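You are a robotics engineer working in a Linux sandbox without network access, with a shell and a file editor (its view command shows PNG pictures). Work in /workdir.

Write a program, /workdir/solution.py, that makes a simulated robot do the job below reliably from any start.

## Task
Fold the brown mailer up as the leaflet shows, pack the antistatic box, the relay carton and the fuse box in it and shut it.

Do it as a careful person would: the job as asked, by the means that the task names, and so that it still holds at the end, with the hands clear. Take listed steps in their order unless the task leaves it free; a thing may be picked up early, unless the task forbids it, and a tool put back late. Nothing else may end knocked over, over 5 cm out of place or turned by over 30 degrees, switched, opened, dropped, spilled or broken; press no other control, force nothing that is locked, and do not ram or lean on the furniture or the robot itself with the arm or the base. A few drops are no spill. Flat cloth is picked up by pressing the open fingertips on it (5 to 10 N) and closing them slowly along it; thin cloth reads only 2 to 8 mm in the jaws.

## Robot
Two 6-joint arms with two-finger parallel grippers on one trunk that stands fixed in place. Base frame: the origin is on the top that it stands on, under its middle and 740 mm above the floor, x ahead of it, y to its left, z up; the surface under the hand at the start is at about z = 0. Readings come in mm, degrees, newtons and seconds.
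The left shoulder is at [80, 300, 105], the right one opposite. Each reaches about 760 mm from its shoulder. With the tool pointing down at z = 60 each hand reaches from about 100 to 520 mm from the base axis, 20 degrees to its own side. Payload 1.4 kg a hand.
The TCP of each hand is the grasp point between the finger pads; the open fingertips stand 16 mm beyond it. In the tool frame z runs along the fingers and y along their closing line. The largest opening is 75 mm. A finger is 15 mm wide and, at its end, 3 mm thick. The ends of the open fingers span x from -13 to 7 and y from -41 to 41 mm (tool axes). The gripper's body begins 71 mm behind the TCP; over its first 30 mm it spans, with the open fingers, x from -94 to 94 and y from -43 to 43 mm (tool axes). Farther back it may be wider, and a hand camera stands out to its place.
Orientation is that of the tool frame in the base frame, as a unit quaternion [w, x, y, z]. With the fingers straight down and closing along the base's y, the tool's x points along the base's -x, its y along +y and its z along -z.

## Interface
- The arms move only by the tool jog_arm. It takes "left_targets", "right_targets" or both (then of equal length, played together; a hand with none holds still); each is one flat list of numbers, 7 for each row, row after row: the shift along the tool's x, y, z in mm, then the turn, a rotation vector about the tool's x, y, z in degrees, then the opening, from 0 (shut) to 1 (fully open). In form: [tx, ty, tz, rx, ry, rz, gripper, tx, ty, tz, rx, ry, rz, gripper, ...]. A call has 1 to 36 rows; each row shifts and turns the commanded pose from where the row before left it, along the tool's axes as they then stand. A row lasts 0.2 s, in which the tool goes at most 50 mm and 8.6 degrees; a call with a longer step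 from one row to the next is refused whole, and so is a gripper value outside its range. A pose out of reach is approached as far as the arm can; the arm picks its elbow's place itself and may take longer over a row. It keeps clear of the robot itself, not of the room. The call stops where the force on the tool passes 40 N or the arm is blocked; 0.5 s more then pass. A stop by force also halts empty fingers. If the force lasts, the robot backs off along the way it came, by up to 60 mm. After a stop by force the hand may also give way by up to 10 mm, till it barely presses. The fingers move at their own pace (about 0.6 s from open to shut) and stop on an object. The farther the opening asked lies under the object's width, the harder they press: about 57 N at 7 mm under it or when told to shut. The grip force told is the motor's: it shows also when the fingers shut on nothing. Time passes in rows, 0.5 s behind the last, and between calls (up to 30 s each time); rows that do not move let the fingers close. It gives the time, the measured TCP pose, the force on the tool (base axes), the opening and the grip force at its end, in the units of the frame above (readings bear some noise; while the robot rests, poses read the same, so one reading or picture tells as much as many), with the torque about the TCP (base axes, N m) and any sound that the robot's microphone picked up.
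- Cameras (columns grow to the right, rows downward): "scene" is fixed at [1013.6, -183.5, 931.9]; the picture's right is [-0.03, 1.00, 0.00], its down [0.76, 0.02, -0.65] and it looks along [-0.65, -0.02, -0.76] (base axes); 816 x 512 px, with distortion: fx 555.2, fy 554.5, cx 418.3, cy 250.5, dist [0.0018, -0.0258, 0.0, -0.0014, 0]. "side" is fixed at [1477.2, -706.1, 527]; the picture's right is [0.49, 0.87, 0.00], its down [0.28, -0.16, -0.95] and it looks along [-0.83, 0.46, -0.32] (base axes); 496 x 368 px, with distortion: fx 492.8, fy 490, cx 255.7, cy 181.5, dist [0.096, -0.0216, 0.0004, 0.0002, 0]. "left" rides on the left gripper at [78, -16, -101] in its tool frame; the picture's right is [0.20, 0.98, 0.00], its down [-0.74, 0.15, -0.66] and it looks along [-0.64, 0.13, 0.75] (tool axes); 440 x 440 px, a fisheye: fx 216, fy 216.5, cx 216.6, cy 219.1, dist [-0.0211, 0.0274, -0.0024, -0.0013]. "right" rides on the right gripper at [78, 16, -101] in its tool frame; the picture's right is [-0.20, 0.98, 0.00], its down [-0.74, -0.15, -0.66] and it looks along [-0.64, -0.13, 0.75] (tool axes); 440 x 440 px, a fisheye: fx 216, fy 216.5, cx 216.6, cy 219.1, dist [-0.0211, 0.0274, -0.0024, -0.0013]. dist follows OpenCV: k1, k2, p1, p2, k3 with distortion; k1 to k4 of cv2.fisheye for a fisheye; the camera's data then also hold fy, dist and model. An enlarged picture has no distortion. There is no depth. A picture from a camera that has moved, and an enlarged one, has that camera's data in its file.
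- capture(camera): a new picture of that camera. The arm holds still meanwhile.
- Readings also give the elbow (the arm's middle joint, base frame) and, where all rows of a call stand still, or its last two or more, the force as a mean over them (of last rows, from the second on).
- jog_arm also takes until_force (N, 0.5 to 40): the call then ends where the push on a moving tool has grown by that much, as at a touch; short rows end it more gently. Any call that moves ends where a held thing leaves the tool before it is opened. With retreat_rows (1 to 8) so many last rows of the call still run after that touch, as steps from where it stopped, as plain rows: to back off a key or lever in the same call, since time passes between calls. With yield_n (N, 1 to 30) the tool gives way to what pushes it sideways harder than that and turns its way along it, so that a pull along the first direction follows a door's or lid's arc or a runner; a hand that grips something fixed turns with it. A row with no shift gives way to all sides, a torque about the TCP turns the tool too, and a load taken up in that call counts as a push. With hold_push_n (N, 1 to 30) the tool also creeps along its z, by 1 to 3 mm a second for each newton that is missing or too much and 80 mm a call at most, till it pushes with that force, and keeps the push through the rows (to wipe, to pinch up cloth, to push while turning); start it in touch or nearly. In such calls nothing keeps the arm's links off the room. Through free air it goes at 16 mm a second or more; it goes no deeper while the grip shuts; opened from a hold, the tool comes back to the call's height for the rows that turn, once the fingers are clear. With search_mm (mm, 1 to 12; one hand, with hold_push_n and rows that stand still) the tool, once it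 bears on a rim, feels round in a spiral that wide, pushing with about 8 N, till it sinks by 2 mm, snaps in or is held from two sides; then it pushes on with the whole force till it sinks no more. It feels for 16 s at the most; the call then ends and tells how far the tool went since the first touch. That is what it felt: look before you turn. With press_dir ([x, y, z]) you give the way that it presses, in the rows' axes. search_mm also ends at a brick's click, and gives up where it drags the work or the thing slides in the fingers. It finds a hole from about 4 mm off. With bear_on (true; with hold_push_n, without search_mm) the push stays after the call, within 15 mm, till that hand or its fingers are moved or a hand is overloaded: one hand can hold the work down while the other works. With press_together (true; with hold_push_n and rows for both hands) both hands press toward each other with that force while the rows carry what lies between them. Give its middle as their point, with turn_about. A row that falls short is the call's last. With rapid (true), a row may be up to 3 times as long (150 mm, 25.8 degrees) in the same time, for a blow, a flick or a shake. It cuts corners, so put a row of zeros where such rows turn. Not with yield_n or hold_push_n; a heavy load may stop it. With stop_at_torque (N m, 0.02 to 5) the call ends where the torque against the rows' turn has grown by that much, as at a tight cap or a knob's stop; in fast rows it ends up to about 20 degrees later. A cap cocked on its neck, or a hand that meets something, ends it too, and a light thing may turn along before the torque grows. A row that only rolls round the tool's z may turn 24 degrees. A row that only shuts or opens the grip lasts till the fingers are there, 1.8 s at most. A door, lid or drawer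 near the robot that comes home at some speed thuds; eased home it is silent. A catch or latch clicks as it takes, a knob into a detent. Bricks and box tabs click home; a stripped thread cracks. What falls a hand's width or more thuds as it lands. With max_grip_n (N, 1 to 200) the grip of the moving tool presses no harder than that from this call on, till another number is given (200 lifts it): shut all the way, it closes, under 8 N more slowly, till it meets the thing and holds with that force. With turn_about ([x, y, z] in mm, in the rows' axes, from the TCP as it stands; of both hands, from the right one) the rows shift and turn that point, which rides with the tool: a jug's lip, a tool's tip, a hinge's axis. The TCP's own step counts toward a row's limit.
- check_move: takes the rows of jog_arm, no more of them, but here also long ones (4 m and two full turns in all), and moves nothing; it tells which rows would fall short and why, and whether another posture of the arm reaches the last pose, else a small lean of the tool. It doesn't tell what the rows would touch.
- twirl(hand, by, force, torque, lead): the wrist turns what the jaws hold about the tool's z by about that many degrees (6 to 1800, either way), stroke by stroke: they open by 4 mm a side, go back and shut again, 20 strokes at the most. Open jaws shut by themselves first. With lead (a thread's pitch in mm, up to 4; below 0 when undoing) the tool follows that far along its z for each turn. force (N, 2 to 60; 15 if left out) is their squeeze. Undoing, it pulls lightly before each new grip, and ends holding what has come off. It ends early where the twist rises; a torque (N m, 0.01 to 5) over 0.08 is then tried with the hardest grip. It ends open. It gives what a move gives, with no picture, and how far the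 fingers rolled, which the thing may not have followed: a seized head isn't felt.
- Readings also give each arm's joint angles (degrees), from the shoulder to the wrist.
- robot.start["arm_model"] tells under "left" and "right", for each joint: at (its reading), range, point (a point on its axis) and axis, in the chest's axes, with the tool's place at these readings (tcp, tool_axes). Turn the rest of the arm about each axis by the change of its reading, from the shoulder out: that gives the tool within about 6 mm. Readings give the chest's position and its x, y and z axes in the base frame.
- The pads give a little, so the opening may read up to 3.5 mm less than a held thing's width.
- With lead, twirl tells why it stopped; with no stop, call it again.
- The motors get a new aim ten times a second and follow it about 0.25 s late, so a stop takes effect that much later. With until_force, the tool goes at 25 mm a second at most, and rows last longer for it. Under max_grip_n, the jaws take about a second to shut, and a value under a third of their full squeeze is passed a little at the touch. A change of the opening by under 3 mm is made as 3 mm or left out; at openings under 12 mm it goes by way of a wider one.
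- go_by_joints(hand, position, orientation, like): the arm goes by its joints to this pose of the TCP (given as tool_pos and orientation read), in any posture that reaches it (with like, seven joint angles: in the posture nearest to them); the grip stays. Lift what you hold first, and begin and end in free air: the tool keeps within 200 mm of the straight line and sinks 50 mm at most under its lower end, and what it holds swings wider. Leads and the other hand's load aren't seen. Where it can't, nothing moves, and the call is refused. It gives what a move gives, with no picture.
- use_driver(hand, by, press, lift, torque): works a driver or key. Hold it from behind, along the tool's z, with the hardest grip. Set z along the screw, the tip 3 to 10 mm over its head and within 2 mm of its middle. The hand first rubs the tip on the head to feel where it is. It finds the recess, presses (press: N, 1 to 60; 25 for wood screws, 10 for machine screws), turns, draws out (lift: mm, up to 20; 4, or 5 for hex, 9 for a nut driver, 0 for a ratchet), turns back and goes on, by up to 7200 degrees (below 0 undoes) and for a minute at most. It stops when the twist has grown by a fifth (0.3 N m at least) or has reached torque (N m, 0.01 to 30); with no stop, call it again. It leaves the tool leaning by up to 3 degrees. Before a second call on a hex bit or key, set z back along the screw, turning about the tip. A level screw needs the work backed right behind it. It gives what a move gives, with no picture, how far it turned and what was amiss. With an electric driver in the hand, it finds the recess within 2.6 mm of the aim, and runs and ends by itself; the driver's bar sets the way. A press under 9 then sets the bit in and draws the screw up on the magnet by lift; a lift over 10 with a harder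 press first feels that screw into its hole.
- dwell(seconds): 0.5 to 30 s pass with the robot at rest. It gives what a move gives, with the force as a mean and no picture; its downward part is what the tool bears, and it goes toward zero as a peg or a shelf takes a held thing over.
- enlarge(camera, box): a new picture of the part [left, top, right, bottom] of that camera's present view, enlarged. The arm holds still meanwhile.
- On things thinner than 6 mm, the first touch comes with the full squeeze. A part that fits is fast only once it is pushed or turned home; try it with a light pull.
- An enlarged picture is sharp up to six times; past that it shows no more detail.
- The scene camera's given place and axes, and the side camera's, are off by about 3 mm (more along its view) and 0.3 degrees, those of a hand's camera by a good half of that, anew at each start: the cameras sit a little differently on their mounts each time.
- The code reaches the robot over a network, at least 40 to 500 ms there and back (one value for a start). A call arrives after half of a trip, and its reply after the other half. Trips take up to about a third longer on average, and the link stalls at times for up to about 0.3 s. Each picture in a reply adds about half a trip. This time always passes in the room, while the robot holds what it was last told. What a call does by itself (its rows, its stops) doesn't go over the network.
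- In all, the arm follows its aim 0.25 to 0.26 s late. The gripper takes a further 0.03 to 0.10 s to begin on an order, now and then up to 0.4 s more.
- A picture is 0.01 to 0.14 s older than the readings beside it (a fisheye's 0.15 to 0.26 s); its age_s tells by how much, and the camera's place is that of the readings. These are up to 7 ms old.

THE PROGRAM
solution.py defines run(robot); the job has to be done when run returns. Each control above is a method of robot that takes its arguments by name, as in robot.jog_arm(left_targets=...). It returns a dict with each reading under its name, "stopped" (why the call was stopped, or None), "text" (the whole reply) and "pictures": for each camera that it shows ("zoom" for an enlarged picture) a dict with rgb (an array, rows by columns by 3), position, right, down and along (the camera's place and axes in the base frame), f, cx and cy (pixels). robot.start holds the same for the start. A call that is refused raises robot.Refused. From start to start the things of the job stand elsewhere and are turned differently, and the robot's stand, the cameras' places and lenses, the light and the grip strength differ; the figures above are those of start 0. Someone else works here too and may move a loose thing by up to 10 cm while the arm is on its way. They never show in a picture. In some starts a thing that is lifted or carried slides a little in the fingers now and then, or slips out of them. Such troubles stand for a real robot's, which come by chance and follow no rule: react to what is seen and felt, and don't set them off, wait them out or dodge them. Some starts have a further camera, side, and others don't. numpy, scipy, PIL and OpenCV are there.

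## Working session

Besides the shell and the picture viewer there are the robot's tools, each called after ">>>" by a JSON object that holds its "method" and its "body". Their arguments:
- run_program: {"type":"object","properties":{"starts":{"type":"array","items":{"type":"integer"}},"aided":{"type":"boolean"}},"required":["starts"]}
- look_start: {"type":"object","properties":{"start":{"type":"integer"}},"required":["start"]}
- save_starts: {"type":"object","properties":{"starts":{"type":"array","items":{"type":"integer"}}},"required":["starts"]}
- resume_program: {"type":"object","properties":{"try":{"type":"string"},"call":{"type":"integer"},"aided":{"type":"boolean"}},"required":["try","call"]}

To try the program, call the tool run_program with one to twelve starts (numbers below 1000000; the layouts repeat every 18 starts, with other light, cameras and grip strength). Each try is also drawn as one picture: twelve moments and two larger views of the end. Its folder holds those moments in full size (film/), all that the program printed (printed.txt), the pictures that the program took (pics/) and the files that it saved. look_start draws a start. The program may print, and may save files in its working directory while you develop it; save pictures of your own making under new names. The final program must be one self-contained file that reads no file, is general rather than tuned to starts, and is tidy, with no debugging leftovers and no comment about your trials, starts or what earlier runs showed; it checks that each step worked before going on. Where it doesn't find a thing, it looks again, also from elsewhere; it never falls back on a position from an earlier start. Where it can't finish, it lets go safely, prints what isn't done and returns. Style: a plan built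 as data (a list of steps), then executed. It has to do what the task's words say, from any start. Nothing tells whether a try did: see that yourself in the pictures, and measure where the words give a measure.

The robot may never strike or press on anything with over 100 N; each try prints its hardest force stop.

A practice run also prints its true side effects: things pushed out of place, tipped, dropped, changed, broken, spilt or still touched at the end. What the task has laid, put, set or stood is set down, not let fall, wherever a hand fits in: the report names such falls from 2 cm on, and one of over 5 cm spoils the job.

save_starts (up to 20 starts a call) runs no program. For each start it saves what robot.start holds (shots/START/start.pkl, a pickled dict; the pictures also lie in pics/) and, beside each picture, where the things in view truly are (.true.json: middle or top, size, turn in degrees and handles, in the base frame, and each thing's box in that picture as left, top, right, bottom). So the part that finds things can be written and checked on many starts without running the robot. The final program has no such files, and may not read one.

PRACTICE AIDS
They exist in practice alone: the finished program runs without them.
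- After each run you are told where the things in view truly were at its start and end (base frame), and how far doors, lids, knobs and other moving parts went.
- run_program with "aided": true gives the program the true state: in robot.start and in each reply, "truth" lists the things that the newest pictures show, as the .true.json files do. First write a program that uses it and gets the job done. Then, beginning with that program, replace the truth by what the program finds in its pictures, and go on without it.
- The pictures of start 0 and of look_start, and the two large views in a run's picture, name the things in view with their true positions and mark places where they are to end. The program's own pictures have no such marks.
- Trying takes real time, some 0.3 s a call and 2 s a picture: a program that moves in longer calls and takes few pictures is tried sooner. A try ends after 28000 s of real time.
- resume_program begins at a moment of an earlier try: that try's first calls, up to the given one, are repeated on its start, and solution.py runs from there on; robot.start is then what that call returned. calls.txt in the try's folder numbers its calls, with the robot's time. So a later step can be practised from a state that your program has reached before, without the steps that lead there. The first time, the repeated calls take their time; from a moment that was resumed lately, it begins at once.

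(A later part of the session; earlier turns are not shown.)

```bash
cd /workdir; cat dev/tap.py dev/o.sh dev/ed.py; ls runs | tail -20; ls runs/065_start24 | head -80
```

```text
"""harness: logs, truth comparison, dataset, resume"""
import sys,pickle,glob,os,traceback,time; sys.path[:0]=['/workdir/src']
from plan import *
np.set_printoptions(suppress=True,precision=1,linewidth=200)
NAMES={'back wall':'back','front wall':'front','lid':'lid','tuck flap':'tuck'}
for w,k in(('right','+'),('left','-')):
    for a,b in(('back ear','back ear'),('front ear','front ear'),('inner wall','inner'),('outer wall','outer'),('wall top','top'),('lid wing','wing')): NAMES[f'{w} {a}']=b+k
short=lambda n:''.join(w[0] for w in n.rstrip('+-').split()).upper().replace('T','T' if n=='tuck' else 't')+(n[-1] if n[-1] in'+-' else '')
f0=lambda v:','.join(f'{x:.0f}' for x in v)
class Tap:
    def __init__(s,robot): s.robot,s.start,s.Refused,s.calls,s.A,s.P,s.t,s.fresh=robot,robot.start,robot.Refused,0,{},{},0,set(); s.see(robot.start)
    def __getstate__(s): return {k:v for k,v in s.__dict__.items() if k not in('robot','Refused')}
    def __setstate__(s,d): s.__dict__.update(d)
    def see(s,r):
        t=r.get('truth') or []; s.t=r.get('t',s.t)
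        for x in t['things'] if isinstance(t,dict) else t:
            n=NAMES.get(x['name'][13:])
            if n and 'now' in x: s.A[n]=x['now']; s.fresh.add(n)
            elif 'centre' in x and 'yaw' in x: s.P[x['name']]=(*x['centre'],x['yaw'],x.get('tilt',0)); s.fresh.add(x['name'])
    def __getattr__(s,name):
        if name.startswith('_') or name=='robot': raise AttributeError(name)
        def call(**kw):
            s.calls+=1
            try: r=getattr(s.robot,name)(**kw)
            except s.Refused as e: print('  REFUSED',name,str(e)[:150]); raise
            s.see(r)
            if name=='jog_arm':
                extra=[l for l in r['text'].split('\n') if not l.startswith(('t:','left_','right_','chest','truth','stops so far','hardest press')) and 'joints allow' not in l]
                if extra: print(f'  NOTE c{s.calls}',' / '.join(extra)[:170])
            return r
        return call
def _slim(v):
    d={k:x for k,x in v.__dict__.items() if k not in('log','tint','maps')}; d['lens']={k:x for k,x in v.lens.items() if k!='rgb'}; return d
View.__getstate__=_slim
def pack_view(v):
    L=dict(v.lens); L['rgb']=cv2.imencode('.png',L['rgb'])[1]; return dict(camera=v.camera,lens=L,T=v.T,table=v.table,posture=getattr(v,'posture',None))
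class Lab(Job):
    aid=True; D=np.eye(4); step=''; n=0; detail=''; probe=False; share=''
    def truth(s):
        b=s.rig.robot.P.get('brown mailer'); return None if b is None else s.D@place(b[0],b[1],b[3])
    def off(s,T,U): D=inv(T)@U; return f'({D[0,3]:.1f},{D[1,3]:.1f},{heading(D):.1f})'
    def save(s,kind,views,**kw):
        tap=s.rig.robot; s.n+=1
        pickle.dump(dict(kind=kind,step=s.step,views=[pack_view(v) for v in views],M=s.M,angles=dict(s.angles),true=s.truth(),A=dict(tap.A),P=dict(tap.P),fresh=set(tap.fresh),D=s.D,table=s.table,
            q={h:(a.q,a.offset,a.opening) for h,a in s.rig.arm.items()},model=tap.start['arm_model'],**kw),open(f'{"probe" if kind=="probe" else "look"}{s.n:02d}.pkl','wb'))
    def calibrate(s,stations):
        V=Job.calibrate(s,stations); E=s.eyes; s.D=np.eye(4); T=s.truth()
        print(' calib',len(E.sightings),'sightings',''.join(v.camera[:2]+' ' for v,*_ in E.sightings),'rms',np.sqrt((E.misfit**2).mean()).round(2),'L',E.errors['left'][6:],'R',E.errors['right'][6:],'M-true',T is not None and s.off(T,s.M))
        s.save('calib',V)
        if T is not None: s.D=s.M@inv(T)
        return V
    def spot(s,item,views,z=0,near=None):
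        r=Job.spot(s,item,views,z,near); b=s.rig.robot.P.get(item.name)
        if near is not None: s.save('spot',views,item=item.name,T=item.T,found=r)
        if r and b: U=s.D@place(b[0],b[1],b[3]); U=U@place(0,0,180*(abs(heading(inv(U)@item.T))>90)); print('  spot',item.name[:5],views[0].camera,len(views),f0(b),s.off(U,item.T))
        else: print('  spot',item.name[:5],r,item.T is not None and f0([*item.T[:2,3],heading(item.T)]))
        return r
    def measure(s,views,expected):
        tap=s.rig.robot; s.save('look',views,expected=expected); T=s.truth(); was=s.M
        ok=True
        if s.aid: s.M=T; s.angles.update(tap.A)
        else: ok=Job.measure(s,views,expected)
        show=[c for c in PANELS if c in expected or (c in tap.fresh and abs(tap.A.get(c,0)-s.angles[c])>6 and not(c[-1] in'+-' and is_rolled(s.angles,c[-1]) and 'wing' not in c))]
        print(f' look{s.n} {s.share} t={tap.t:.0f} M=({f0([*s.M[:2,3],heading(s.M)])}) moved{s.off(was,s.M)}',*([] if s.aid or T is None else ['err'+s.off(T,s.M)]),*[f'{short(c)}={s.angles[c]:.0f}'+(f'[{tap.A[c]:.0f}]' if c in tap.A and not s.aid else '') for c in show],
              *([f'tilt {tap.P["brown mailer"][4]}'] if T is not None and tap.P['brown mailer'][4] else []))
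        tap.fresh.clear(); return ok
    def note(s,tag,*hands):
        tap=s.rig.robot
        if tag.startswith('share'): s.share=tag[6:]; return
        if s.probe and hands and not tag.startswith(('press','top','shut','pry')): h=hands[0]; tap.fresh.clear(); s.save('probe',[s.eyes.capture(h.name)],tag=tag,bend=h.arm.bend,goal=h.arm.goal,command=h.arm.command)
        o=f'   . {tag} c{tap.calls}'
        for h in hands:
            a=h.arm; p=h.tip(); o+=f' {h.name[0]}({f0(p)}) e({f0(p-apply(h.local(a.fk(a.goal)),TIP))}) o{a.opening:.1f} g{a.squeeze:.0f}'
            if a.opening>20: o+=' F'+'/'.join(','.join(f'{x:.1f}' for x in h.tip(finger(k,a.opening-3))) for k in(1,-1))
        if s.detail and tag.startswith(s.detail): tap.enlarge(camera=h.name,box=[140,160,300,260])
        T=s.truth(); o+=' '+' '.join(f'{short(c)}={v:.0f}' for c,v in tap.A.items() if abs(v-s.angles[c])>3)
        print(o,s.off(s.M,T) if T is not None else '')
def find_state(pattern,t):
    """the saved state, among runs matching the pattern, whose last call ended at time t"""
    for d in sorted(glob.glob(f'/workdir/runs/{pattern}_start*'),reverse=True):
        if not os.path.exists(d+'/calls.txt') or not os.path.exists(d+'/out.txt'): continue
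        T={l.split()[0]:l.split()[1] for l in open(d+'/calls.txt') if len(l.split())>2}
        for l in open(d+'/out.txt'):
            if l.startswith(('#','END')):
                c=l.split()[-2][1:]
                if c in T and abs(float(T[c])-t)<0.06:
                    f=f"{d}/step{int(l.split()[0][1:]):02d}.pkl" if l[0]=='#' else sorted(glob.glob(d+'/step*.pkl'))[-1]
                    print('resumed',f[14:]); return pickle.load(open(f,'rb'))
def go(robot,aid=True,last=99,resume=None,first=0,after=None,probe=False):
    sys.stdout=open('out.txt','w',buffering=1)
    try:
        if resume:
            j=find_state(resume,robot.start['t']); tap=j.rig.robot; tap.robot,tap.Refused=robot,robot.Refused; first=j.next
            for it in j.items: it.__class__=Item
        else:
            j=Lab(Tap(robot)); tap=j.rig.robot; j.step='survey'; j.aid=aid
            carry_out(j,Step('survey',j.survey,done=lambda:j.near is not None,look=False))
        j.aid=aid; j.probe=probe
        for i,st in list(enumerate(make_plan(j)))[first:last+1]:
            j.next=i; j.step=st.name; pickle.dump(j,open(f'step{i:02d}.pkl','wb')); print(f'#{i} {st.name} c{tap.calls} t={tap.t:.0f}')
            carry_out(j,st)
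        j.next=last+1; pickle.dump(j,open(f'step{last+1:02d}.pkl','wb')); print(f'END c{tap.calls} t={tap.t:.0f}')
        if after: after(j)
    except Failed as e: print('FAILED',e)
    except Exception: print(traceback.format_exc()[-900:])
# usage: o.sh [run] [start] [v]
cd /workdir; R=${1:-$(ls runs | tail -1 | cut -d_ -f1)}; for d in runs/${R}_start${2:-*}; do echo "== $d"; if [ -n "$3" ]; then cut -c1-200 $d/out.txt; else grep -v '^   \.\|^  spot\|^ calib\|NOTE c[0-9]* hardest' $d/out.txt | awk '/^#/{n=0} /NOTE|stopped/{n++; if(n>5) next} {print}' | cut -c1-130; fi; done
def sub(p,*pairs):
    p='/workdir/src/'+p+'.py'; s=open(p).read()
    for a,b in pairs:
        assert s.count(a)==1,(p,s.count(a),a)
        s=s.replace(a,b)
    open(p,'w').write(s)
def block(p,first,after,text):
    p='/workdir/src/'+p+'.py'; s=open(p).read(); a=s.index(first); b=s.index(after,a+1) if after else len(s)
    open(p,'w').write(s[:a]+text+s[b:])
061_start5
061_start8
062_start1
062_start12
062_start13
062_start5
063_start13
064_start5
065_start18
065_start19
065_start20
065_start21
065_start22
065_start23
065_start24
065_start25
065_start26
065_start27
065_start28
065_start29
calls.txt
film
film.png
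look01.pkl
look02.pkl
look03.pkl
look04.pkl
look05.pkl
look06.pkl
look07.pkl
look08.pkl
look09.pkl
look10.pkl
look11.pkl
look12.pkl
look13.pkl
look14.pkl
look15.pkl
look16.pkl
look17.pkl
look18.pkl
look19.pkl
look20.pkl
look21.pkl
look22.pkl
look23.pkl
look24.pkl
look25.pkl
look26.pkl
look27.pkl
look28.pkl
look29.pkl
look30.pkl
look31.pkl
look32.pkl
look33.pkl
look34.pkl
look35.pkl
look36.pkl
look37.pkl
look38.pkl
look39.pkl
look40.pkl
look41.pkl
out.txt
pics
printed.txt
solution.py
step00.pkl
step01.pkl
step02.pkl
step03.pkl
step04.pkl
step05.pkl
step06.pkl
step07.pkl
step08.pkl
step09.pkl
step10.pkl
step11.pkl
step12.pkl
step13.pkl
step14.pkl
step15.pkl
step16.pkl
step17.pkl
step18.pkl
step19.pkl
step20.pkl
step21.pkl
step22.pkl
step23.pkl
```

```bash
cd /workdir; awk '/^#20/{p=1}p' runs/065_start24/out.txt | cut -c1-210 | head -130
```

```text
#20 crease the tuck flap c515 t=958
   . rim c518 l(95,-36,65) e(2,2,-7) o35.8 g0 F94.7,-53.7,65.3/94.5,-17.9,65.5 t+=94 I+=86 W-=5 W+=1 (1.8,1.9,-0.3)
   . pinch c523 r(67,127,223) e(-1,-2,3) o2.2 g52 t+=94 I+=86 W-=5 W+=1 L=-21 (1.8,1.9,-0.3)
   . tuck 30 c524 r(67,87,231) e(-1,-8,5) o2.2 g53 t+=95 I+=86 W-=5 W+=1 L=-11 T=21 (1.8,1.9,-0.3)
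   . tuck 60 c525 r(68,71,223) e(-0,-9,5) o2.1 g52 t+=95 I+=86 W-=5 W+=1 L=-10 T=50 (1.8,1.9,-0.3)
   . tuck 90 c526 r(68,64,209) e(-0,-6,6) o2.1 g52 t+=95 I+=86 W-=5 W+=1 L=-10 T=81 (1.8,1.9,-0.3)
   . tuck 115 c527 r(68,62,194) e(-0,-7,6) o2.2 g52 t+=95 I+=86 W-=5 W+=1 L=-10 T=107 (1.8,1.9,-0.3)
 look32 0.81 t=1002 M=(369,37,91) moved(0.5,0.3,-0.0) err(-1.2,-1.6,0.3) T=52[55]
#21 crease a lid wing c537 t=1002
   . rim c541 r(95,-37,68) e(3,1,-5) o35.9 g0 F95.2,-54.5,67.2/95.3,-18.6,67.8 t+=95 I+=85 t-=82 T=55 (1.2,1.6,-0.3)
   . pinch c543 l(135,93,153) e(-1,-0,2) o2.1 g52 t+=94 I+=85 I-=94 t-=85 T=55 (1.2,1.6,-0.3)
   . start c544 l(110,55,165) e(-0,-1,3) o2.1 g52 t+=94 I+=85 I-=91 t-=89 W+=69 T=55 (1.2,1.6,-0.3)
   . wing 45 c549 l(130,81,127) e(-1,-5,5) o65.9 g0 F130.0,49.2,135.8/129.6,112.7,118.4 t+=94 I+=85 I-=89 t-=91 W+=51 T=55 (1.2,1.6,-0.3)
   . wing 75 c550 l(111,70,130) e(-1,-3,5) o66.0 g0 F111.0,38.6,138.6/110.8,102.4,121.5 t+=94 I+=86 I-=89 t-=92 W+=75 T=55 (1.2,1.6,-0.3)
   . wing 105 c551 l(86,71,132) e(-3,-0,6) o66.0 g0 F85.6,39.4,139.9/85.9,103.4,123.7 t+=94 I+=86 I-=89 t-=92 W+=106 L=-16 T=55 (1.2,1.6,-0.3)
   . wing 135 c552 l(64,85,127) e(-3,3,4) o66.0 g0 F64.0,52.5,134.7/64.9,116.6,119.0 t+=94 I+=86 I-=88 t-=92 W+=134 T=55 (0.2,1.7,-0.3)
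   . pinch c554 l(67,79,125) e(0,-3,2) o8.5 g2 t+=94 I+=86 I-=88 t-=92 W+=169 L=-15 (0.2,1.7,-0.3)
 look33 0.80 t=1058 M=(368,35,91) moved(-1.0,0.2,-0.1) err(-1.3,-1.4,0.2) W+=93[93]
#22 crease a lid wing c563 t=1058
   . rim c567 l(96,-36,65) e(3,2,-8) o35.4 g0 F95.5,-53.7,65.1/95.5,-18.3,65.4 t+=95 I+=86 I-=88 t-=92 T=55 (1.3,1.4,-0.2)
   . pinch c570 r(135,90,150) e(-1,-2,-1) o2.0 g52 t+=95 I+=86 I-=88 t-=92 T=55 (1.3,2.4,-0.2)
   . start c571 r(109,53,160) e(-1,-3,-2) o2.0 g52 t+=95 I+=86 I-=88 t-=92 W-=69 L=-16 T=55 (1.3,2.4,-0.2)
   . wing 45 c576 r(131,81,122) e(1,-5,0) o65.7 g0 F131.6,48.9,131.1/131.4,112.2,113.7 t+=95 I+=85 I-=88 t-=92 W-=51 L=-16 T=55 (1.3,1.4,-0.2)
   . wing 75 c577 r(111,71,126) e(-1,-2,1) o65.7 g0 F110.8,39.3,134.5/110.7,102.9,117.9 t+=95 I+=85 I-=88 t-=92 W-=76 L=-16 T=55 (1.3,1.4,-0.2)
   . wing 105 c578 r(86,72,127) e(-2,0,1) o65.8 g0 F85.7,40.2,134.4/86.0,104.1,118.7 t+=95 I+=85 I-=88 t-=92 W-=106 L=-16 T=55 (1.3,1.4,-0.2)
   . wing 135 c579 r(64,85,122) e(-3,3,-1) o65.8 g0 F63.9,52.7,130.0/65.1,116.6,114.4 t+=95 I+=85 I-=88 t-=92 W-=135 T=55 (1.3,1.4,-0.2)
   . pinch c581 r(67,78,122) e(-0,-3,-1) o9.0 g2 t+=95 I+=85 I-=88 t-=92 W-=169 L=-14 T=55 (1.3,2.4,-0.2)
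 look34 0.80 t=1116 M=(368,36,91) moved(1.0,0.4,-0.0) err(-1.3,-2.0,0.2) W-=93[92]
#23 shut the lid c590 t=1116
   . rim c594 l(94,-36,66) e(2,2,-7) o35.5 g0 F94.6,-53.9,65.8/94.4,-18.4,66.1 t+=95 I+=85 I-=88 t-=92 T=55 (1.3,2.0,-0.2)
   . lid c601 r(2,17,192) e(-0,1,6) o71.8 g0 F2.5,-9.0,216.7/1.8,43.2,167.4 t+=95 I+=85 I-=88 t-=92 L=14 T=55 (1.3,2.0,-0.2)
   . fold 50.882448871399546 c602 r(2,25,194) e(0,1,3) o61.8 g0 F2.6,3.3,216.1/2.2,46.3,171.7 t+=95 I+=85 I-=88 t-=92 L=13 T=56 (1.3,2.0,-0.2)
   . fold 72 c603 r(4,22,187) e(2,1,2) o55.9 g0 F4.0,-0.6,202.7/3.9,45.5,171.2 t+=95 I+=85 I-=88 t-=92 L=17 T=65 (1.3,2.0,-0.2)
   . fold 87 c604 r(4,16,183) e(1,-5,3) o51.0 g1 F3.8,-6.7,194.6/3.4,39.1,172.2 t+=95 I+=85 I-=88 t-=92 L=22 T=70 (1.3,2.0,-0.2)
   . fold 102 c605 r(2,13,182) e(-0,-9,6) o43.2 g1 F2.5,-7.3,189.0/1.8,33.6,175.3 t+=95 I+=85 I-=88 t-=92 L=24 T=78 (1.3,2.0,-0.2)
   . fold 117 c606 r(2,12,181) e(-1,-12,9) o34.5 g1 F1.9,-5.2,184.2/1.2,28.8,178.4 t+=95 I+=85 I-=88 t-=92 L=24 T=90 (1.3,2.0,-0.2)
   . fold 120 c607 r(1,13,180) e(-1,-11,9) o29.9 g1 F1.5,-1.5,181.9/0.9,28.2,178.3 t+=95 I+=85 I-=88 t-=91 L=23 T=100 (1.3,2.0,-0.2)
   . lid 26 c608 r(1,2,172) e(-1,-7,9) o27.2 g1 F1.4,-11.7,171.5/1.3,15.4,172.6 t+=95 I+=85 I-=88 t-=91 L=30 T=106 (1.3,2.0,-0.2)
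   . lid 35 c609 r(2,-10,159) e(-1,-5,7) o27.1 g1 F1.5,-23.3,156.6/1.5,3.2,162.2 t+=95 I+=85 I-=88 t-=91 L=38 T=111 (1.3,2.0,-0.2)
   . lid 43 c610 r(1,-13,155) e(-1,3,13) o27.1 g1 F0.7,-25.5,149.7/1.5,-0.3,159.8 t+=95 I+=85 I-=88 t-=91 L=39 T=115 (1.3,2.0,-0.2)
   . lid 52 c611 r(1,-17,153) e(-1,10,26) o27.2 g2 F0.2,-28.1,145.8/1.5,-5.5,160.8 t+=95 I+=85 I-=88 t-=91 L=39 T=115 (1.3,2.0,-0.2)
   . lid 61 c612 r(1,-20,153) e(-2,15,40) o28.7 g9 F-0.2,-30.1,142.7/1.5,-9.3,162.5 t+=95 I+=85 I-=88 t-=91 L=40 T=116 (1.3,2.0,-0.2)
   . lid 70 c614 r(-5,-19,113) e(-7,20,18) o28.1 g6 F-5.4,-27.1,101.6/-4.7,-11.5,125.0 t+=94 I+=86 I-=88 t-=91 L=61 T=104 (7.0,35.9,0.8)
   . open 38 c615 r(1,-29,68) e(-2,17,-29) o38.3 g1 F1.4,-43.6,55.7/-0.1,-13.6,79.5 t+=94 I+=86 I-=89 t-=90 L=86 T=63 (5.2,43.9,-0.2)
   . open 52 c616 r(5,-44,71) e(3,9,-28) o52.4 g0 F5.9,-68.3,61.0/4.1,-19.9,80.9 t+=94 I+=86 I-=89 t-=90 L=86 T=62 (4.2,41.9,-0.2)
   . open 70 c617 r(5,-61,82) e(3,1,-25) o70.4 g0 F5.7,-95.7,81.9/4.6,-25.3,83.0 t+=94 I+=86 I-=89 t-=90 L=86 T=62 (4.2,41.9,-0.2)
   . down 90 c618 r(4,-62,81) e(2,0,-13) o70.4 g0 F4.6,-97.1,81.2/3.8,-26.7,81.3 t+=94 I+=86 I-=89 t-=90 L=86 T=60 (4.2,41.9,-0.2)
   . down 80 c619 r(1,-60,81) e(-1,2,-4) o70.4 g0 F1.1,-95.0,80.4/1.1,-24.6,80.9 t+=94 I+=86 I-=89 t-=90 L=86 T=60 (4.2,41.9,-0.2)
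   . down 71 c620 r(-2,-62,80) e(-4,0,5) o70.4 g0 F-2.4,-96.7,80.3/-1.7,-26.3,79.8 t+=94 I+=86 I-=89 t-=90 L=86 T=56 (4.2,41.9,-0.2)
 look35 0.78 t=1182 M=(328,39,91) moved(3.4,40.1,0.5) err(-0.7,-1.8,0.8) L=55[55] T=55[55]
   . slide [105 -25  71] [-105  -25   71] [-6.3 -2.8  0. ] [-5.6  2.9  0. ] z [np.float64(68.0), np.float64(66.0)] c631 t+=93 I+=86 I-=89 t-=90 (-4.3,-33.1,-1.8)
   . slide [105 -25  71] [-105  -25   71] [-5.1 -0.7  0. ] [-4.4  0.7  0. ] z [np.float64(68.0), np.float64(67.0)] c632 t+=93 I+=86 I-=89 t-=90 (-4.3,-33.1,-1.8)
   . slide [105 -25  71] [-105  -25   71] [-5.1 -0.3  0. ] [-4.1  0.4  0. ] z [np.float64(68.0), np.float64(67.0)] c633 t+=93 I+=86 I-=89 t-=90 (-4.3,-33.1,-1.8)
 look36 0.77 t=1205 M=(365,35,90) moved(0.2,-1.0,-0.3) err(-0.4,-0.8,0.2) t+=34[93] I+=43[86]
   . rim c645 l(95,-39,67) e(3,-1,-6) o35.7 g0 F95.2,-56.4,67.0/95.1,-20.7,67.4 t+=94 I+=86 I-=89 t-=90 (-4.6,3.8,-0.2)
   . lid c647 r(2,-43,131) e(-0,1,1) o70.7 g0 F2.0,-78.6,132.6/1.6,-8.0,128.8 t+=95 I+=86 I-=89 t-=90 (-4.6,3.8,-0.2)
   . fold 54.98508104719621 c648 r(5,18,188) e(3,-5,-1) o60.7 g0 F5.3,-3.8,209.0/5.0,40.5,167.4 t+=95 I+=86 I-=89 t-=90 (-4.6,3.8,-0.2)
   . fold 72 c649 r(8,26,167) e(6,4,-17) o55.7 g0 F7.6,2.0,181.9/8.6,49.5,152.7 t+=95 I+=86 I-=89 t-=90 (-4.6,3.8,-0.2)
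   . fold 87 c650 r(8,23,168) e(5,2,-12) o50.7 g0 F7.3,-0.1,177.6/7.7,46.5,157.6 t+=95 I+=86 I-=89 t-=90 (-4.6,3.8,-0.2)
   . fold 102 c651 r(4,21,170) e(1,-1,-6) o42.7 g0 F3.7,0.6,175.4/3.5,41.7,163.9 t+=95 I+=86 I-=89 t-=90 (-4.6,3.8,-0.2)
   . fold 117 c652 r(3,23,169) e(1,-1,-3) o33.7 g0 F3.4,5.8,170.9/3.3,39.2,166.9 t+=95 I+=86 I-=89 t-=90 (-4.6,3.8,-0.2)
   . fold 120 c653 r(3,23,171) e(1,-1,-1) o29.7 g0 F2.9,8.5,171.8/2.7,38.1,169.3 t+=95 I+=86 I-=89 t-=90 (-4.6,3.8,-0.2)
   . lid 26 c654 r(-2,4,171) e(-5,-5,8) o26.7 g0 F-2.3,-9.2,170.4/-2.2,17.4,171.7 t+=95 I+=86 I-=89 t-=90 (-4.6,3.8,-0.2)
   . lid 35 c655 r(-1,-12,157) e(-3,-6,4) o26.7 g0 F-0.9,-24.7,154.2/-0.9,1.5,159.6 t+=95 I+=86 I-=89 t-=90 (-4.6,3.8,-0.2)
   . lid 43 c656 r(-1,-20,146) e(-3,-4,5) o26.7 g0 F-0.6,-32.5,141.9/-0.5,-7.4,150.9 t+=95 I+=86 I-=89 t-=90 (-4.6,3.8,-0.2)
   . lid 52 c657 r(-1,-30,135) e(-3,-4,7) o26.7 g0 F-1.1,-41.5,128.5/-0.7,-18.1,141.5 t+=95 I+=86 I-=89 t-=90 L=63 (-4.6,3.8,-0.2)
   . lid 61 c658 r(-1,-37,124) e(-4,-3,12) o26.7 g0 F-1.7,-47.8,116.2/-1.1,-26.8,132.6 t+=95 I+=86 I-=89 t-=90 W+=101 L=70 (-4.6,3.8,-0.2)
   . lid 70 c660 r(-1,-42,106) e(-3,-2,10) o26.7 g0 F-1.6,-51.2,96.0/-0.7,-33.1,115.6 t+=94 I+=86 I-=89 t-=90 L=79 (-4.6,3.8,-0.2)
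   . open 38 c661 r(-1,-41,100) e(-3,5,4) o37.6 g0 F-1.0,-55.9,89.4/-0.5,-25.2,111.1 t+=94 I+=86 I-=89 t-=90 L=82 (-4.6,2.8,-0.2)
   . open 52 c662 r(1,-54,100) e(-1,-1,1) o51.6 g0 F1.3,-78.5,91.4/1.1,-29.8,108.4 t+=94 I+=86 I-=89 t-=90 L=72 T=62 (-4.6,2.8,-0.2)
   . open 70 c663 r(1,-59,110) e(-1,3,3) o69.6 g0 F0.8,-93.5,109.9/1.3,-24.0,110.5 t+=94 I+=86 I-=89 t-=90 L=68 T=62 (-4.6,2.8,-0.2)
   . down 90 c664 r(2,-60,92) e(0,2,-3) o69.6 g0 F1.8,-94.4,91.6/2.0,-24.8,92.2 t+=94 I+=86 I-=89 t-=90 L=78 T=62 (-4.6,2.8,-0.2)
   . down 80 c665 r(1,-61,84) e(-1,1,-1) o69.6 g0 F1.0,-95.7,83.6/1.0,-26.1,83.5 t+=94 I+=86 I-=89 t-=90 L=83 T=62 (-4.6,2.8,-0.2)
   . down 71 c666 r(0,-63,80) e(-1,-1,4) o69.6 g0 F0.3,-97.6,80.2/0.4,-28.0,79.3 t+=94 I+=86 I-=89 t-=90 L=86 T=62 (-4.6,2.8,-0.2)
 look37 0.75 t=1263 M=(363,30,90) moved(-5.6,1.8,0.2) err(-1.0,-1.1,0.4) L=55[55] T=54[54] t+=34[94] I+=45[86] t-=34[90] I-=44[89]
  NOTE c679 stopped in row 8 (left hand): the force on the tool passed its limit at 40 N (the readings are from after the stop); the commanded pose is now the measured one
roll a side wall over and lock it: the arm stopped: stopped in row 8 (left hand): the force on the tool passed its limit at 40 N (the readings are from after the stop); the commanded pose is now the measured on
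 look38 0.81 t=1291 M=(324,-42,76) moved(-72.3,38.7,-14.4) err(0.7,-0.8,0.0) t+=37[93] I+=47[86] O-=90[90] t-=26[90] I-=60[90] FE-=85[90] BE-=86[90]
  NOTE c697 stopped in row 2 (left hand): the force on the tool passed its limit at 44 N (the readings are from after the stop); the commanded pose is now the measured one
roll a side wall over and lock it: the arm stopped: stopped in row 2 (left hand): the force on the tool passed its limit at 44 N (the readings are from after the stop); the commanded pose is now the measured on
 look39 0.87 t=1319 M=(279,-91,69) moved(-58.2,31.8,-6.3) err(0.4,-2.0,0.7) t+=37[93] I+=48[86] O-=90[90] t-=28[89] I-=56[90] FE-=85[90] BE-=85[90]
  NOTE c711 stopped in row 18 (left hand): the force on the tool passed its limit at 40 N (the readings are from after the stop); the commanded pose is now the measured one
roll a side wall over and lock it: the arm stopped: stopped in row 18 (left hand): the force on the tool passed its limit at 40 N (the readings are from after the stop); the commanded pose is now the measured o
 look40 0.80 t=1342 M=(239,-147,72) moved(-67.2,17.6,3.3) err(-0.6,-2.4,-0.0) t+=37[93] I+=47[86] O-=99[90] t-=25[89] I-=43[90] FE-=86[90] BE-=86[90]
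  NOTE c729 stopped in row 7 (left hand): the arm was blocked (hand on something outside); the commanded pose is now the measured one
roll a side wall over and lock it: the arm stopped: stopped in row 7 (left hand): the arm was blocked (hand on something outside); the commanded pose is now the measured one
  NOTE c730 the right upper arm leant on something, up to 6 N
  NOTE c731 the right upper arm leant on something, up to 6 N
  NOTE c735 the right upper arm leant on something, up to 5 N
 look41 0.78 t=1371 M=(194,-214,68) moved(-77.2,22.5,-4.3) err(0.3,-2.1,0.6) t+=38[94] I+=49[86] O-=79[90] t-=42[88] I-=54[91] FE-=86[90] BE-=86[90]
FAILED roll a side wall over and lock it
```

```bash
cd /workdir; for s in 24 19; do echo == $s; awk '/^#9 /{p=1} /^#17/{p=0} p' runs/065_start$s/out.txt | grep -v 'ear -\?[0-9]* c\|raise [1-5]' | sed 's/ F[-0-9.,\/]* / /; s/ W[+-]=[-0-9]*//g' | cut -c1-170 | head -90; done
```

```text
== 24
#9 fold a back ear in c227 t=453
 look15 0.85 t=491 M=(364,39,91) moved(1.1,0.4,0.4) err(-1.2,-2.0,0.6) BE-=87[86]
#10 fold a front ear in c248 t=491
 look16 0.85 t=527 M=(364,39,91) moved(0.3,0.0,0.1) err(-0.9,-2.0,0.8) FE-=81[81]
#11 pry up a side panel c267 t=527
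   . pry down c272 r(225,-34,-4) e(2,1,-5) o74.7 g0 T=0 (0.9,2.0,-0.8)
   . pry shut c273 r(225,-34,-4) e(2,1,-5) o65.5 g12 T=0 (-3.1,1.1,-0.8)
   . pry 10 c274 r(222,-34,5) e(-3,-0,-4) o65.5 g12 I-=10 T=0 (-3.1,1.1,-0.8)
   . pry 40 c275 r(214,-36,20) e(-4,-2,-4) o65.3 g11 I-=34 t-=5 T=0 (-3.1,1.1,0.2)
 look17 0.85 t=556 M=(366,37,92) moved(-2.2,-2.2,0.5) err(-1.1,-2.2,0.3) I-=9[11]
#12 roll a side wall over and lock it c282 t=556
   . in c288 r(220,-8,21) e(2,-2,-0) o0.0 g40 I-=19 O-=6 t-=5 (1.1,2.2,-0.3)
   . raise 75 c293 r(138,-7,103) e(2,-1,0) o0.0 g40 FE-=85 I-=21 O-=65 t-=7 (1.1,2.2,-0.3)
   . raise 95 c294 r(99,-7,107) e(-0,-1,1) o0.0 g40 FE-=89 I-=20 O-=86 t-=7 (1.1,2.2,-0.3)
   . again c297 r(107,-7,71) e(6,-1,0) o31.9 g0 FE-=104 I-=19 O-=92 t-=9 BE-=104 (1.1,2.2,-0.3)
   . over 81 c298 r(107,-8,71) e(2,-2,2) o32.1 g1 FE-=106 I-=26 O-=92 t-=15 BE-=107 (1.1,2.2,-0.3)
   . over 76 c299 r(108,-9,70) e(3,-3,5) o32.3 g1 FE-=106 I-=28 O-=92 t-=21 BE-=107 (1.1,2.2,-0.3)
   . over 69 c300 r(106,-9,66) e(-2,-3,7) o32.4 g3 FE-=101 I-=28 O-=92 t-=40 BE-=102 (1.1,2.2,-0.3)
   . over 58 c301 r(105,-9,58) e(-2,-3,8) o32.4 g2 FE-=94 I-=32 O-=91 t-=76 BE-=94 (1.1,2.2,-0.3)
   . over 45 c302 r(96,-7,35) e(-4,-1,-6) o32.2 g1 FE-=90 I-=55 O-=88 t-=89 BE-=90 (1.1,2.2,-0.3)
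   . in c303 r(94,-9,20) e(-13,-3,0) o32.3 g2 FE-=90 I-=65 O-=89 t-=92 BE-=90 (1.1,2.2,-0.3)
   . shut c305 r(105,-11,22) e(-1,-5,-4) o8.4 g48 FE-=90 I-=116 O-=90 B=85 t-=64 BE-=90 (1.0,1.2,-0.3)
   . down c307 r(105,-11,16) e(-0,-5,4) o9.0 g16 FE-=90 I-=104 O-=90 B=85 t-=76 BE-=90 (1.0,1.2,-0.3)
  NOTE c314 heard: click, click
   . top c314 r(106,-7,67) e(1,-1,-4) o0.0 g40 F=88 FE-=90 I-=99 O-=90 B=88 t-=80 BE-=90 (1.0,1.2,-0.3)
 look18 0.85 t=628 M=(367,37,92) moved(0.4,-0.4,0.2) err(-0.6,-1.7,0.5) O-=90[90] t-=68[80] I-=82[99] FE-=90[90] BE-=90[90]
#13 fold a back ear in c323 t=628
 look19 0.87 t=665 M=(367,37,92) moved(0.3,-0.3,0.0) err(-0.3,-1.9,0.5) BE+=85[84]
#14 fold a front ear in c342 t=665
 look20 0.88 t=703 M=(368,37,92) moved(-0.9,-0.7,-0.3) err(-1.2,-1.7,0.2) FE+=81[79]
#15 pry up a side panel c363 t=703
   . pry down c367 l(225,-38,-5) e(2,-3,-6) o74.9 g0  (1.2,1.7,-0.2)
   . pry shut c368 l(225,-38,-4) e(1,-3,-5) o63.9 g10  (5.2,1.5,-0.2)
   . pry 10 c369 l(222,-38,5) e(-2,-0,-4) o63.6 g8 I+=10 (5.2,1.5,-0.2)
   . pry 40 c370 l(212,-38,21) e(-5,-0,-3) o63.5 g8 t+=5 I+=36 (5.2,1.5,-0.2)
 look21 0.86 t=732 M=(368,41,92) moved(4.4,-0.4,0.1) err(-0.8,-1.9,0.3) I+=10[12]
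#16 roll a side wall over and lock it c377 t=732
   . in c386 l(214,-4,22) e(-4,2,1) o0.0 g40 O+=7 t+=5 I+=22 (0.8,1.9,-0.3)
   . raise 75 c391 l(134,-5,104) e(-2,1,1) o0.0 g40 FE+=87 O+=66 t+=7 I+=23 (0.8,1.9,-0.3)
   . raise 95 c392 l(99,-6,108) e(-0,0,2) o0.0 g40 FE+=89 O+=85 t+=7 I+=23 (0.8,1.9,-0.3)
   . again c395 l(105,-6,71) e(3,0,-0) o31.8 g0 FE+=90 O+=90 t+=13 I+=26 BE+=90 (0.8,1.9,-0.3)
   . over 81 c396 l(103,-7,68) e(0,-1,-0) o32.0 g0 FE+=90 O+=90 t+=34 I+=29 BE+=90 (0.8,1.9,-0.3)
   . over 76 c397 l(101,-7,62) e(1,-1,-3) o32.1 g1 FE+=90 O+=90 t+=59 I+=29 BE+=90 (0.8,1.9,-0.3)
   . over 69 c398 l(101,-7,53) e(-0,-1,-6) o32.3 g2 FE+=90 O+=90 t+=88 I+=29 BE+=90 (0.8,1.9,-0.3)
   . over 58 c399 l(99,-5,45) e(-3,1,-5) o32.4 g1 FE+=90 O+=90 t+=99 I+=36 BE+=90 (0.8,1.9,-0.3)
   . over 45 c400 l(92,-5,36) e(-3,1,-5) o32.3 g2 FE+=90 O+=90 t+=99 I+=42 BE+=90 (0.8,1.9,-0.3)
   . in c401 l(92,-5,20) e(-11,1,-0) o32.4 g2 FE+=90 O+=90 t+=99 I+=58 BE+=90 (0.8,1.9,-0.3)
   . shut c403 l(101,-8,23) e(-4,-2,-3) o8.4 g44 FE+=90 O+=90 t+=64 I+=116 BE+=90 (-1.3,1.0,-1.3)
  NOTE c405 heard: click, click
   . down c405 l(102,-8,16) e(-4,-2,4) o9.1 g17 FE+=90 O+=90 t+=81 I+=100 BE+=90 (-1.3,1.0,-1.3)
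 look22 0.77 t=804 M=(368,39,91) moved(-2.0,-0.1,-0.6) err(-0.7,-1.2,0.7) O+=91[90] t+=52[81] I+=123[99] FE+=90[90] BE+=90[90]
== 19
#9 fold a back ear in c225 t=445
 look15 0.84 t=483 M=(364,34,90) moved(-0.0,-0.5,-0.0) err(-0.6,-1.6,-0.2) BE-=91[90]
#10 fold a front ear in c246 t=483
 look16 0.89 t=517 M=(364,35,90) moved(0.3,-0.1,0.1) err(0.6,-1.7,-0.1) FE-=83[83]
#11 pry up a side panel c264 t=517
   . pry down c267 r(226,-35,1) e(3,-0,-0) o74.3 g0  (-0.6,1.7,0.1)
   . pry shut c268 r(226,-35,1) e(3,-0,-0) o65.9 g8  (-4.7,0.8,0.1)
   . pry 10 c269 r(223,-35,9) e(-2,0,-0) o65.8 g7 I-=10 (-4.7,0.8,0.1)
   . pry 40 c270 r(217,-35,24) e(-3,0,1) o65.6 g7 t-=4 I-=34 (-4.7,0.8,0.1)
 look17 0.87 t=544 M=(365,30,90) moved(-4.5,-0.6,-0.2) err(0.2,-1.4,-0.3) I-=10[11]
#12 roll a side wall over and lock it c277 t=544
   . in c282 r(240,-7,10) e(22,-1,-11) o0.0 g40 I-=14 (-0.2,1.4,0.3)
   . raise 75 c287 r(138,-6,113) e(-1,-0,1) o0.0 g40 O-=63 t-=9 I-=24 (-0.2,1.4,0.3)
   . raise 95 c288 r(98,-6,114) e(-1,0,3) o0.0 g40 FE-=88 O-=85 t-=8 I-=22 (-0.2,1.4,0.3)
   . again c291 r(106,-6,70) e(4,0,-1) o31.9 g0 FE-=101 O-=94 t-=9 I-=19 BE-=127 (-0.2,1.4,0.3)
   . over 81 c292 r(105,-6,70) e(1,0,1) o32.2 g0 FE-=107 O-=96 t-=16 I-=25 BE-=147 (-0.2,1.4,0.3)
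   . over 76 c293 r(103,-6,68) e(1,-0,3) o32.3 g2 FE-=108 O-=96 t-=30 I-=26 BE-=147 (-0.2,1.4,0.3)
   . over 69 c294 r(103,-6,67) e(-0,-0,8) o32.4 g2 FE-=108 O-=96 t-=40 I-=26 BE-=147 (-0.2,1.4,0.3)
   . over 58 c295 r(103,-6,67) e(-2,-0,17) o32.3 g2 FE-=110 O-=96 t-=41 I-=29 BE-=149 (-0.2,1.4,0.3)
   . over 45 c296 r(103,-6,71) e(5,0,30) o31.9 g0 FE-=111 O-=96 t-=42 I-=31 BE-=150 (-0.2,1.4,0.3)
   . over 76 c298 r(104,-6,66) e(2,-0,2) o32.3 g2 FE-=103 O-=93 t-=46 I-=24 BE-=120 (-0.2,1.4,0.3)
   . over 69 c299 r(106,-6,67) e(1,-0,7) o32.5 g2 FE-=103 O-=94 t-=46 I-=25 BE-=124 (-0.2,1.4,0.3)
   . over 58 c300 r(105,-6,67) e(-1,-0,17) o32.5 g2 FE-=105 O-=94 t-=45 I-=29 BE-=135 (-0.2,1.4,0.3)
   . over 45 c301 r(106,-6,71) e(5,-0,30) o32.0 g0 FE-=105 O-=94 t-=44 I-=34 BE-=137 (-0.2,1.4,0.3)
   . over 76 c303 r(106,-6,66) e(2,-0,1) o32.5 g2 FE-=100 O-=92 t-=48 I-=24 BE-=106 (-0.2,1.4,0.3)
   . over 69 c304 r(107,-7,66) e(1,-1,7) o32.5 g2 FE-=101 O-=92 t-=50 I-=26 BE-=106 (-0.2,1.4,0.3)
   . over 58 c305 r(107,-6,66) e(-1,-0,16) o32.6 g3 FE-=102 O-=93 t-=49 I-=30 BE-=114 (-0.2,1.4,0.3)
   . over 45 c306 r(107,-6,70) e(4,0,29) o32.2 g0 FE-=104 O-=94 t-=49 I-=35 BE-=128 (-0.2,0.4,0.3)
roll a side wall over and lock it: the inner wall doesn't go down
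 look18 0.86 t=614 M=(354,61,94) moved(31.2,11.1,3.8) err(0.2,-1.0,-0.5) O-=54[54] t-=13[26] I-=30[16] FE-=80[83] BE-=84[89]
  NOTE c325 stopped in row 5 (left hand): the force on the tool passed its limit at 44 N (the readings are from after the stop); the commanded pose is now the measured on
roll a side wall over and lock it: the arm stopped: stopped in row 5 (left hand): the force on the tool passed its limit at 44 N (the readings are from after the stop); t
 look19 0.86 t=643 M=(357,60,94) moved(-1.6,-2.7,-0.1) err(-0.2,-1.8,0.4) O-=54[53] t-=8[26] I-=35[16] FE-=79[83] BE-=72[89]
 look20 0.82 t=678 M=(357,60,94) moved(0.2,-0.4,-0.0) err(0.0,-1.3,0.3) t-=17[43] I-=43[16] BE-=80[84]
   . again c365 r(101,-5,71) e(-0,1,1) o32.5 g0 FE-=89 O-=89 t-=43 I-=16 BE-=89 (-0.0,1.3,-0.3)
   . over 81 c366 r(97,-5,64) e(-2,1,-5) o32.6 g1 FE-=90 O-=90 t-=63 I-=25 BE-=90 (-0.0,1.3,-0.3)
   . over 76 c367 r(95,-6,59) e(1,0,-6) o32.2 g2 FE-=90 O-=90 t-=72 I-=32 BE-=90 (-0.0,1.3,-0.3)
   . over 69 c368 r(97,-6,55) e(2,0,-4) o32.0 g1 FE-=90 O-=90 t-=82 I-=35 BE-=90 (-0.0,1.3,-0.3)
   . over 58 c369 r(98,-7,38) e(0,-1,-12) o32.0 g1 FE-=90 O-=90 t-=89 I-=57 BE-=90 (-0.0,1.3,-0.3)
   . over 45 c370 r(93,-6,31) e(-0,0,-10) o32.0 g1 FE-=90 O-=90 t-=90 I-=59 BE-=90 (-0.0,1.3,-0.3)
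   . in c371 r(93,-7,17) e(-11,-1,-3) o32.2 g1 FE-=90 O-=90 t-=93 I-=66 BE-=90 (-0.0,1.3,-0.3)
  NOTE c372 stopped in row 1 (left hand): the force on the tool passed its limit at 40 N (the readings are from after the stop); the commanded pose is now the measured on
roll a side wall over and lock it: the arm stopped: stopped in row 1 (left hand): the force on the tool passed its limit at 40 N (the readings are from after the stop); t
 look21 0.87 t=724 M=(372,64,88) moved(2.9,-15.2,-5.5) err(0.2,-1.3,-0.2) O-=55[54] t-=50[48] I-=61[64] FE-=76[84] BE-=78[87]
   . again c393 r(102,-6,67) e(1,-0,-4) o32.2 g0 FE-=89 O-=88 I-=64 BE-=89 (-0.2,1.3,0.2)
   . over 81 c394 r(101,-6,54) e(1,0,-15) o32.2 g1 FE-=89 O-=85 t-=57 I-=68 BE-=90 (-0.2,1.3,0.2)
   . over 76 c395 r(101,-6,45) e(3,-0,-20) o32.2 g0 FE-=89 O-=87 t-=61 I-=82 BE-=90 (-0.2,1.3,0.2)
   . over 69 c396 r(104,-6,41) e(4,-0,-18) o32.4 g1 FE-=89 O-=88 t-=65 I-=86 BE-=90 (-0.2,1.3,0.2)
   . over 58 c397 r(106,-8,33) e(1,-2,-17) o32.4 g2 FE-=89 O-=89 t-=72 I-=88 BE-=89 (-0.2,1.3,0.2)
   . over 45 c398 r(104,-6,19) e(4,-0,-21) o32.2 g1 FE-=89 O-=89 t-=74 I-=92 BE-=90 (-0.2,1.3,0.2)
   . in c399 r(96,-11,14) e(-14,-5,-6) o32.2 g0 FE-=89 O-=89 t-=70 I-=92 BE-=90 (-0.2,1.3,0.2)
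   . shut c401 r(105,-13,15) e(-0,-7,-11) o8.5 g47 FE-=90 O-=90 t-=64 I-=116 BE-=90 (0.9,0.3,1.2)
   . down c403 r(106,-15,10) e(1,-9,-2) o9.0 g13 FE-=90 O-=90 t-=72 I-=108 BE-=90 (0.9,0.3,1.2)
  NOTE c411 heard: click, click
   . top c411 r(107,-8,71) e(1,-2,0) o0.0 g40 FE-=90 O-=90 t-=80 I-=99 BE-=90 (0.9,0.3,1.2)
 look22 0.85 t=787 M=(373,65,89) moved(0.6,-0.9,0.6) err(-0.3,-1.2,-0.6) O-=90[90] t-=73[80] I-=116[99] FE-=90[90] BE-=90[90]
#13 fold a back ear in c420 t=787
 look23 0.86 t=827 M=(373,65,89) moved(0.1,0.2,0.1) err(-0.2,-1.0,-0.6) BE+=87[86]
#14 fold a front ear in c441 t=827
 look24 0.85 t=865 M=(373,64,89) moved(-0.4,-0.2,-0.1) err(-0.5,-1.2,0.3) FE+=80[78]
#15 pry up a side panel c462 t=865
   . pry down c467 l(226,-35,-0) e(2,0,-1) o74.6 g0  (0.5,1.2,-0.3)
   . pry shut c468 l(227,-35,0) e(3,0,-1) o66.1 g7  (5.5,0.3,0.7)
   . pry 10 c469 l(224,-35,7) e(-2,-0,-2) o65.8 g10 I+=10 (5.5,0.3,0.7)
   . pry 40 c470 l(215,-35,24) e(-3,-0,-1) o65.6 g9 t+=4 I+=36 (5.5,0.3,0.7)
 look25 0.85 t=892 M=(374,69,89) moved(4.9,-0.6,0.2) err(-0.6,-0.8,-0.5) I+=12[13]
#16 roll a side wall over and lock it c477 t=892
   . slide [140   0   3] [-105  -25   71] [ 0.2 -4.2  0. ] [-3.4 -1.3  0. ] z [np.float64(2.0), np.float64(71.0)] c480  (-28.4,6.6,1.5)
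   . slide [140   0   3] [-105  -25   71] [ 0.2 -3.8  0. ] [-3.2 -1.2  0. ] z [np.float64(2.0), np.float64(71.0)] c481  (-28.4,6.6,1.5)
   . slide [140   0   3] [-105  -25   71] [ 1.  -0.3  0. ] [-2.1  1.8  0. ] z [np.float64(2.0), np.float64(71.0)] c482 FE+=83 (-31.4,7.6,1.5)
 look26 0.83 t=913 M=(367,37,91) moved(1.2,-1.4,0.6) err(-0.8,-0.9,0.0)
   . in c498 l(236,-7,16) e(19,-1,-4) o0.0 g40 I+=20 (0.8,0.9,-0.0)
   . raise 75 c503 l(138,-6,113) e(-0,-0,3) o0.0 g40 FE+=86 O+=60 t+=10 I+=28 (0.8,0.9,-0.0)
   . raise 95 c504 l(98,-6,116) e(-1,0,4) o0.0 g39 FE+=89 O+=81 t+=9 I+=27 (0.8,0.9,-0.0)
   . again c507 l(108,-5,71) e(6,1,0) o31.9 g0 FE+=90 O+=90 t+=11 I+=24 BE+=90 (0.8,0.9,-0.0)
   . over 81 c508 l(106,-5,69) e(1,1,1) o32.2 g1 FE+=90 O+=90 t+=25 I+=30 BE+=90 (0.8,0.9,-0.0)
   . over 76 c509 l(104,-5,64) e(0,1,-0) o32.3 g2 FE+=90 O+=90 t+=49 I+=30 BE+=90 (0.8,0.9,-0.0)
   . over 69 c510 l(105,-5,55) e(1,1,-5) o32.3 g2 FE+=90 O+=90 t+=87 I+=28 BE+=90 (0.8,0.9,-0.0)
   . over 58 c511 l(103,-5,46) e(-3,1,-4) o32.4 g3 FE+=90 O+=89 t+=98 I+=36 BE+=90 (0.8,0.9,-0.0)
   . over 45 c512 l(95,-5,35) e(-3,1,-6) o32.2 g1 FE+=90 O+=89 t+=98 I+=45 BE+=90 (0.8,0.9,-0.0)
   . in c513 l(95,-6,17) e(-11,0,-2) o32.2 g1 FE+=90 O+=89 t+=98 I+=59 BE+=90 (0.8,0.9,-0.0)
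   . shut c515 l(106,-6,18) e(0,0,-8) o8.4 g48 FE+=90 O+=90 t+=66 I+=114 BE+=90 (-0.2,1.0,-0.0)
  NOTE c517 heard: click, click
   . down c517 l(107,-7,14) e(1,-1,2) o9.1 g14 FE+=90 O+=90 t+=81 I+=100 BE+=90 (-0.2,1.0,-0.0)
 look27 0.81 t=984 M=(368,38,90) moved(0.3,-1.1,-0.1) err(0.5,-2.0,-0.1) L=-27[-20] O+=90[90] t+=62[80] I+=56[99] FE+=74[90] BE+=90[90]
   . again c539 l(101,-5,70) e(-0,1,-1) o32.3 g0 FE+=90 t+=80 I+=99 L=-24 (-0.5,2.0,0.1)
   . over 81 c540 l(99,-4,53) e(1,2,-16) o32.3 g0 FE+=90 t+=80 I+=99 L=-24 (-0.5,2.0,0.1)
   . over 76 c541 l(102,-4,47) e(6,2,-18) o32.4 g0 FE+=90 t+=80 I+=99 L=-24 (-0.5,2.0,0.1)
   . over 69 c542 l(106,-5,45) e(4,1,-15) o32.6 g2 FE+=90 t+=80 I+=99 L=-24 (-0.5,2.0,0.1)
   . over 58 c543 l(106,-5,40) e(-0,1,-10) o32.8 g2 FE+=90 t+=80 I+=99 L=-24 (-0.5,2.0,0.1)
```

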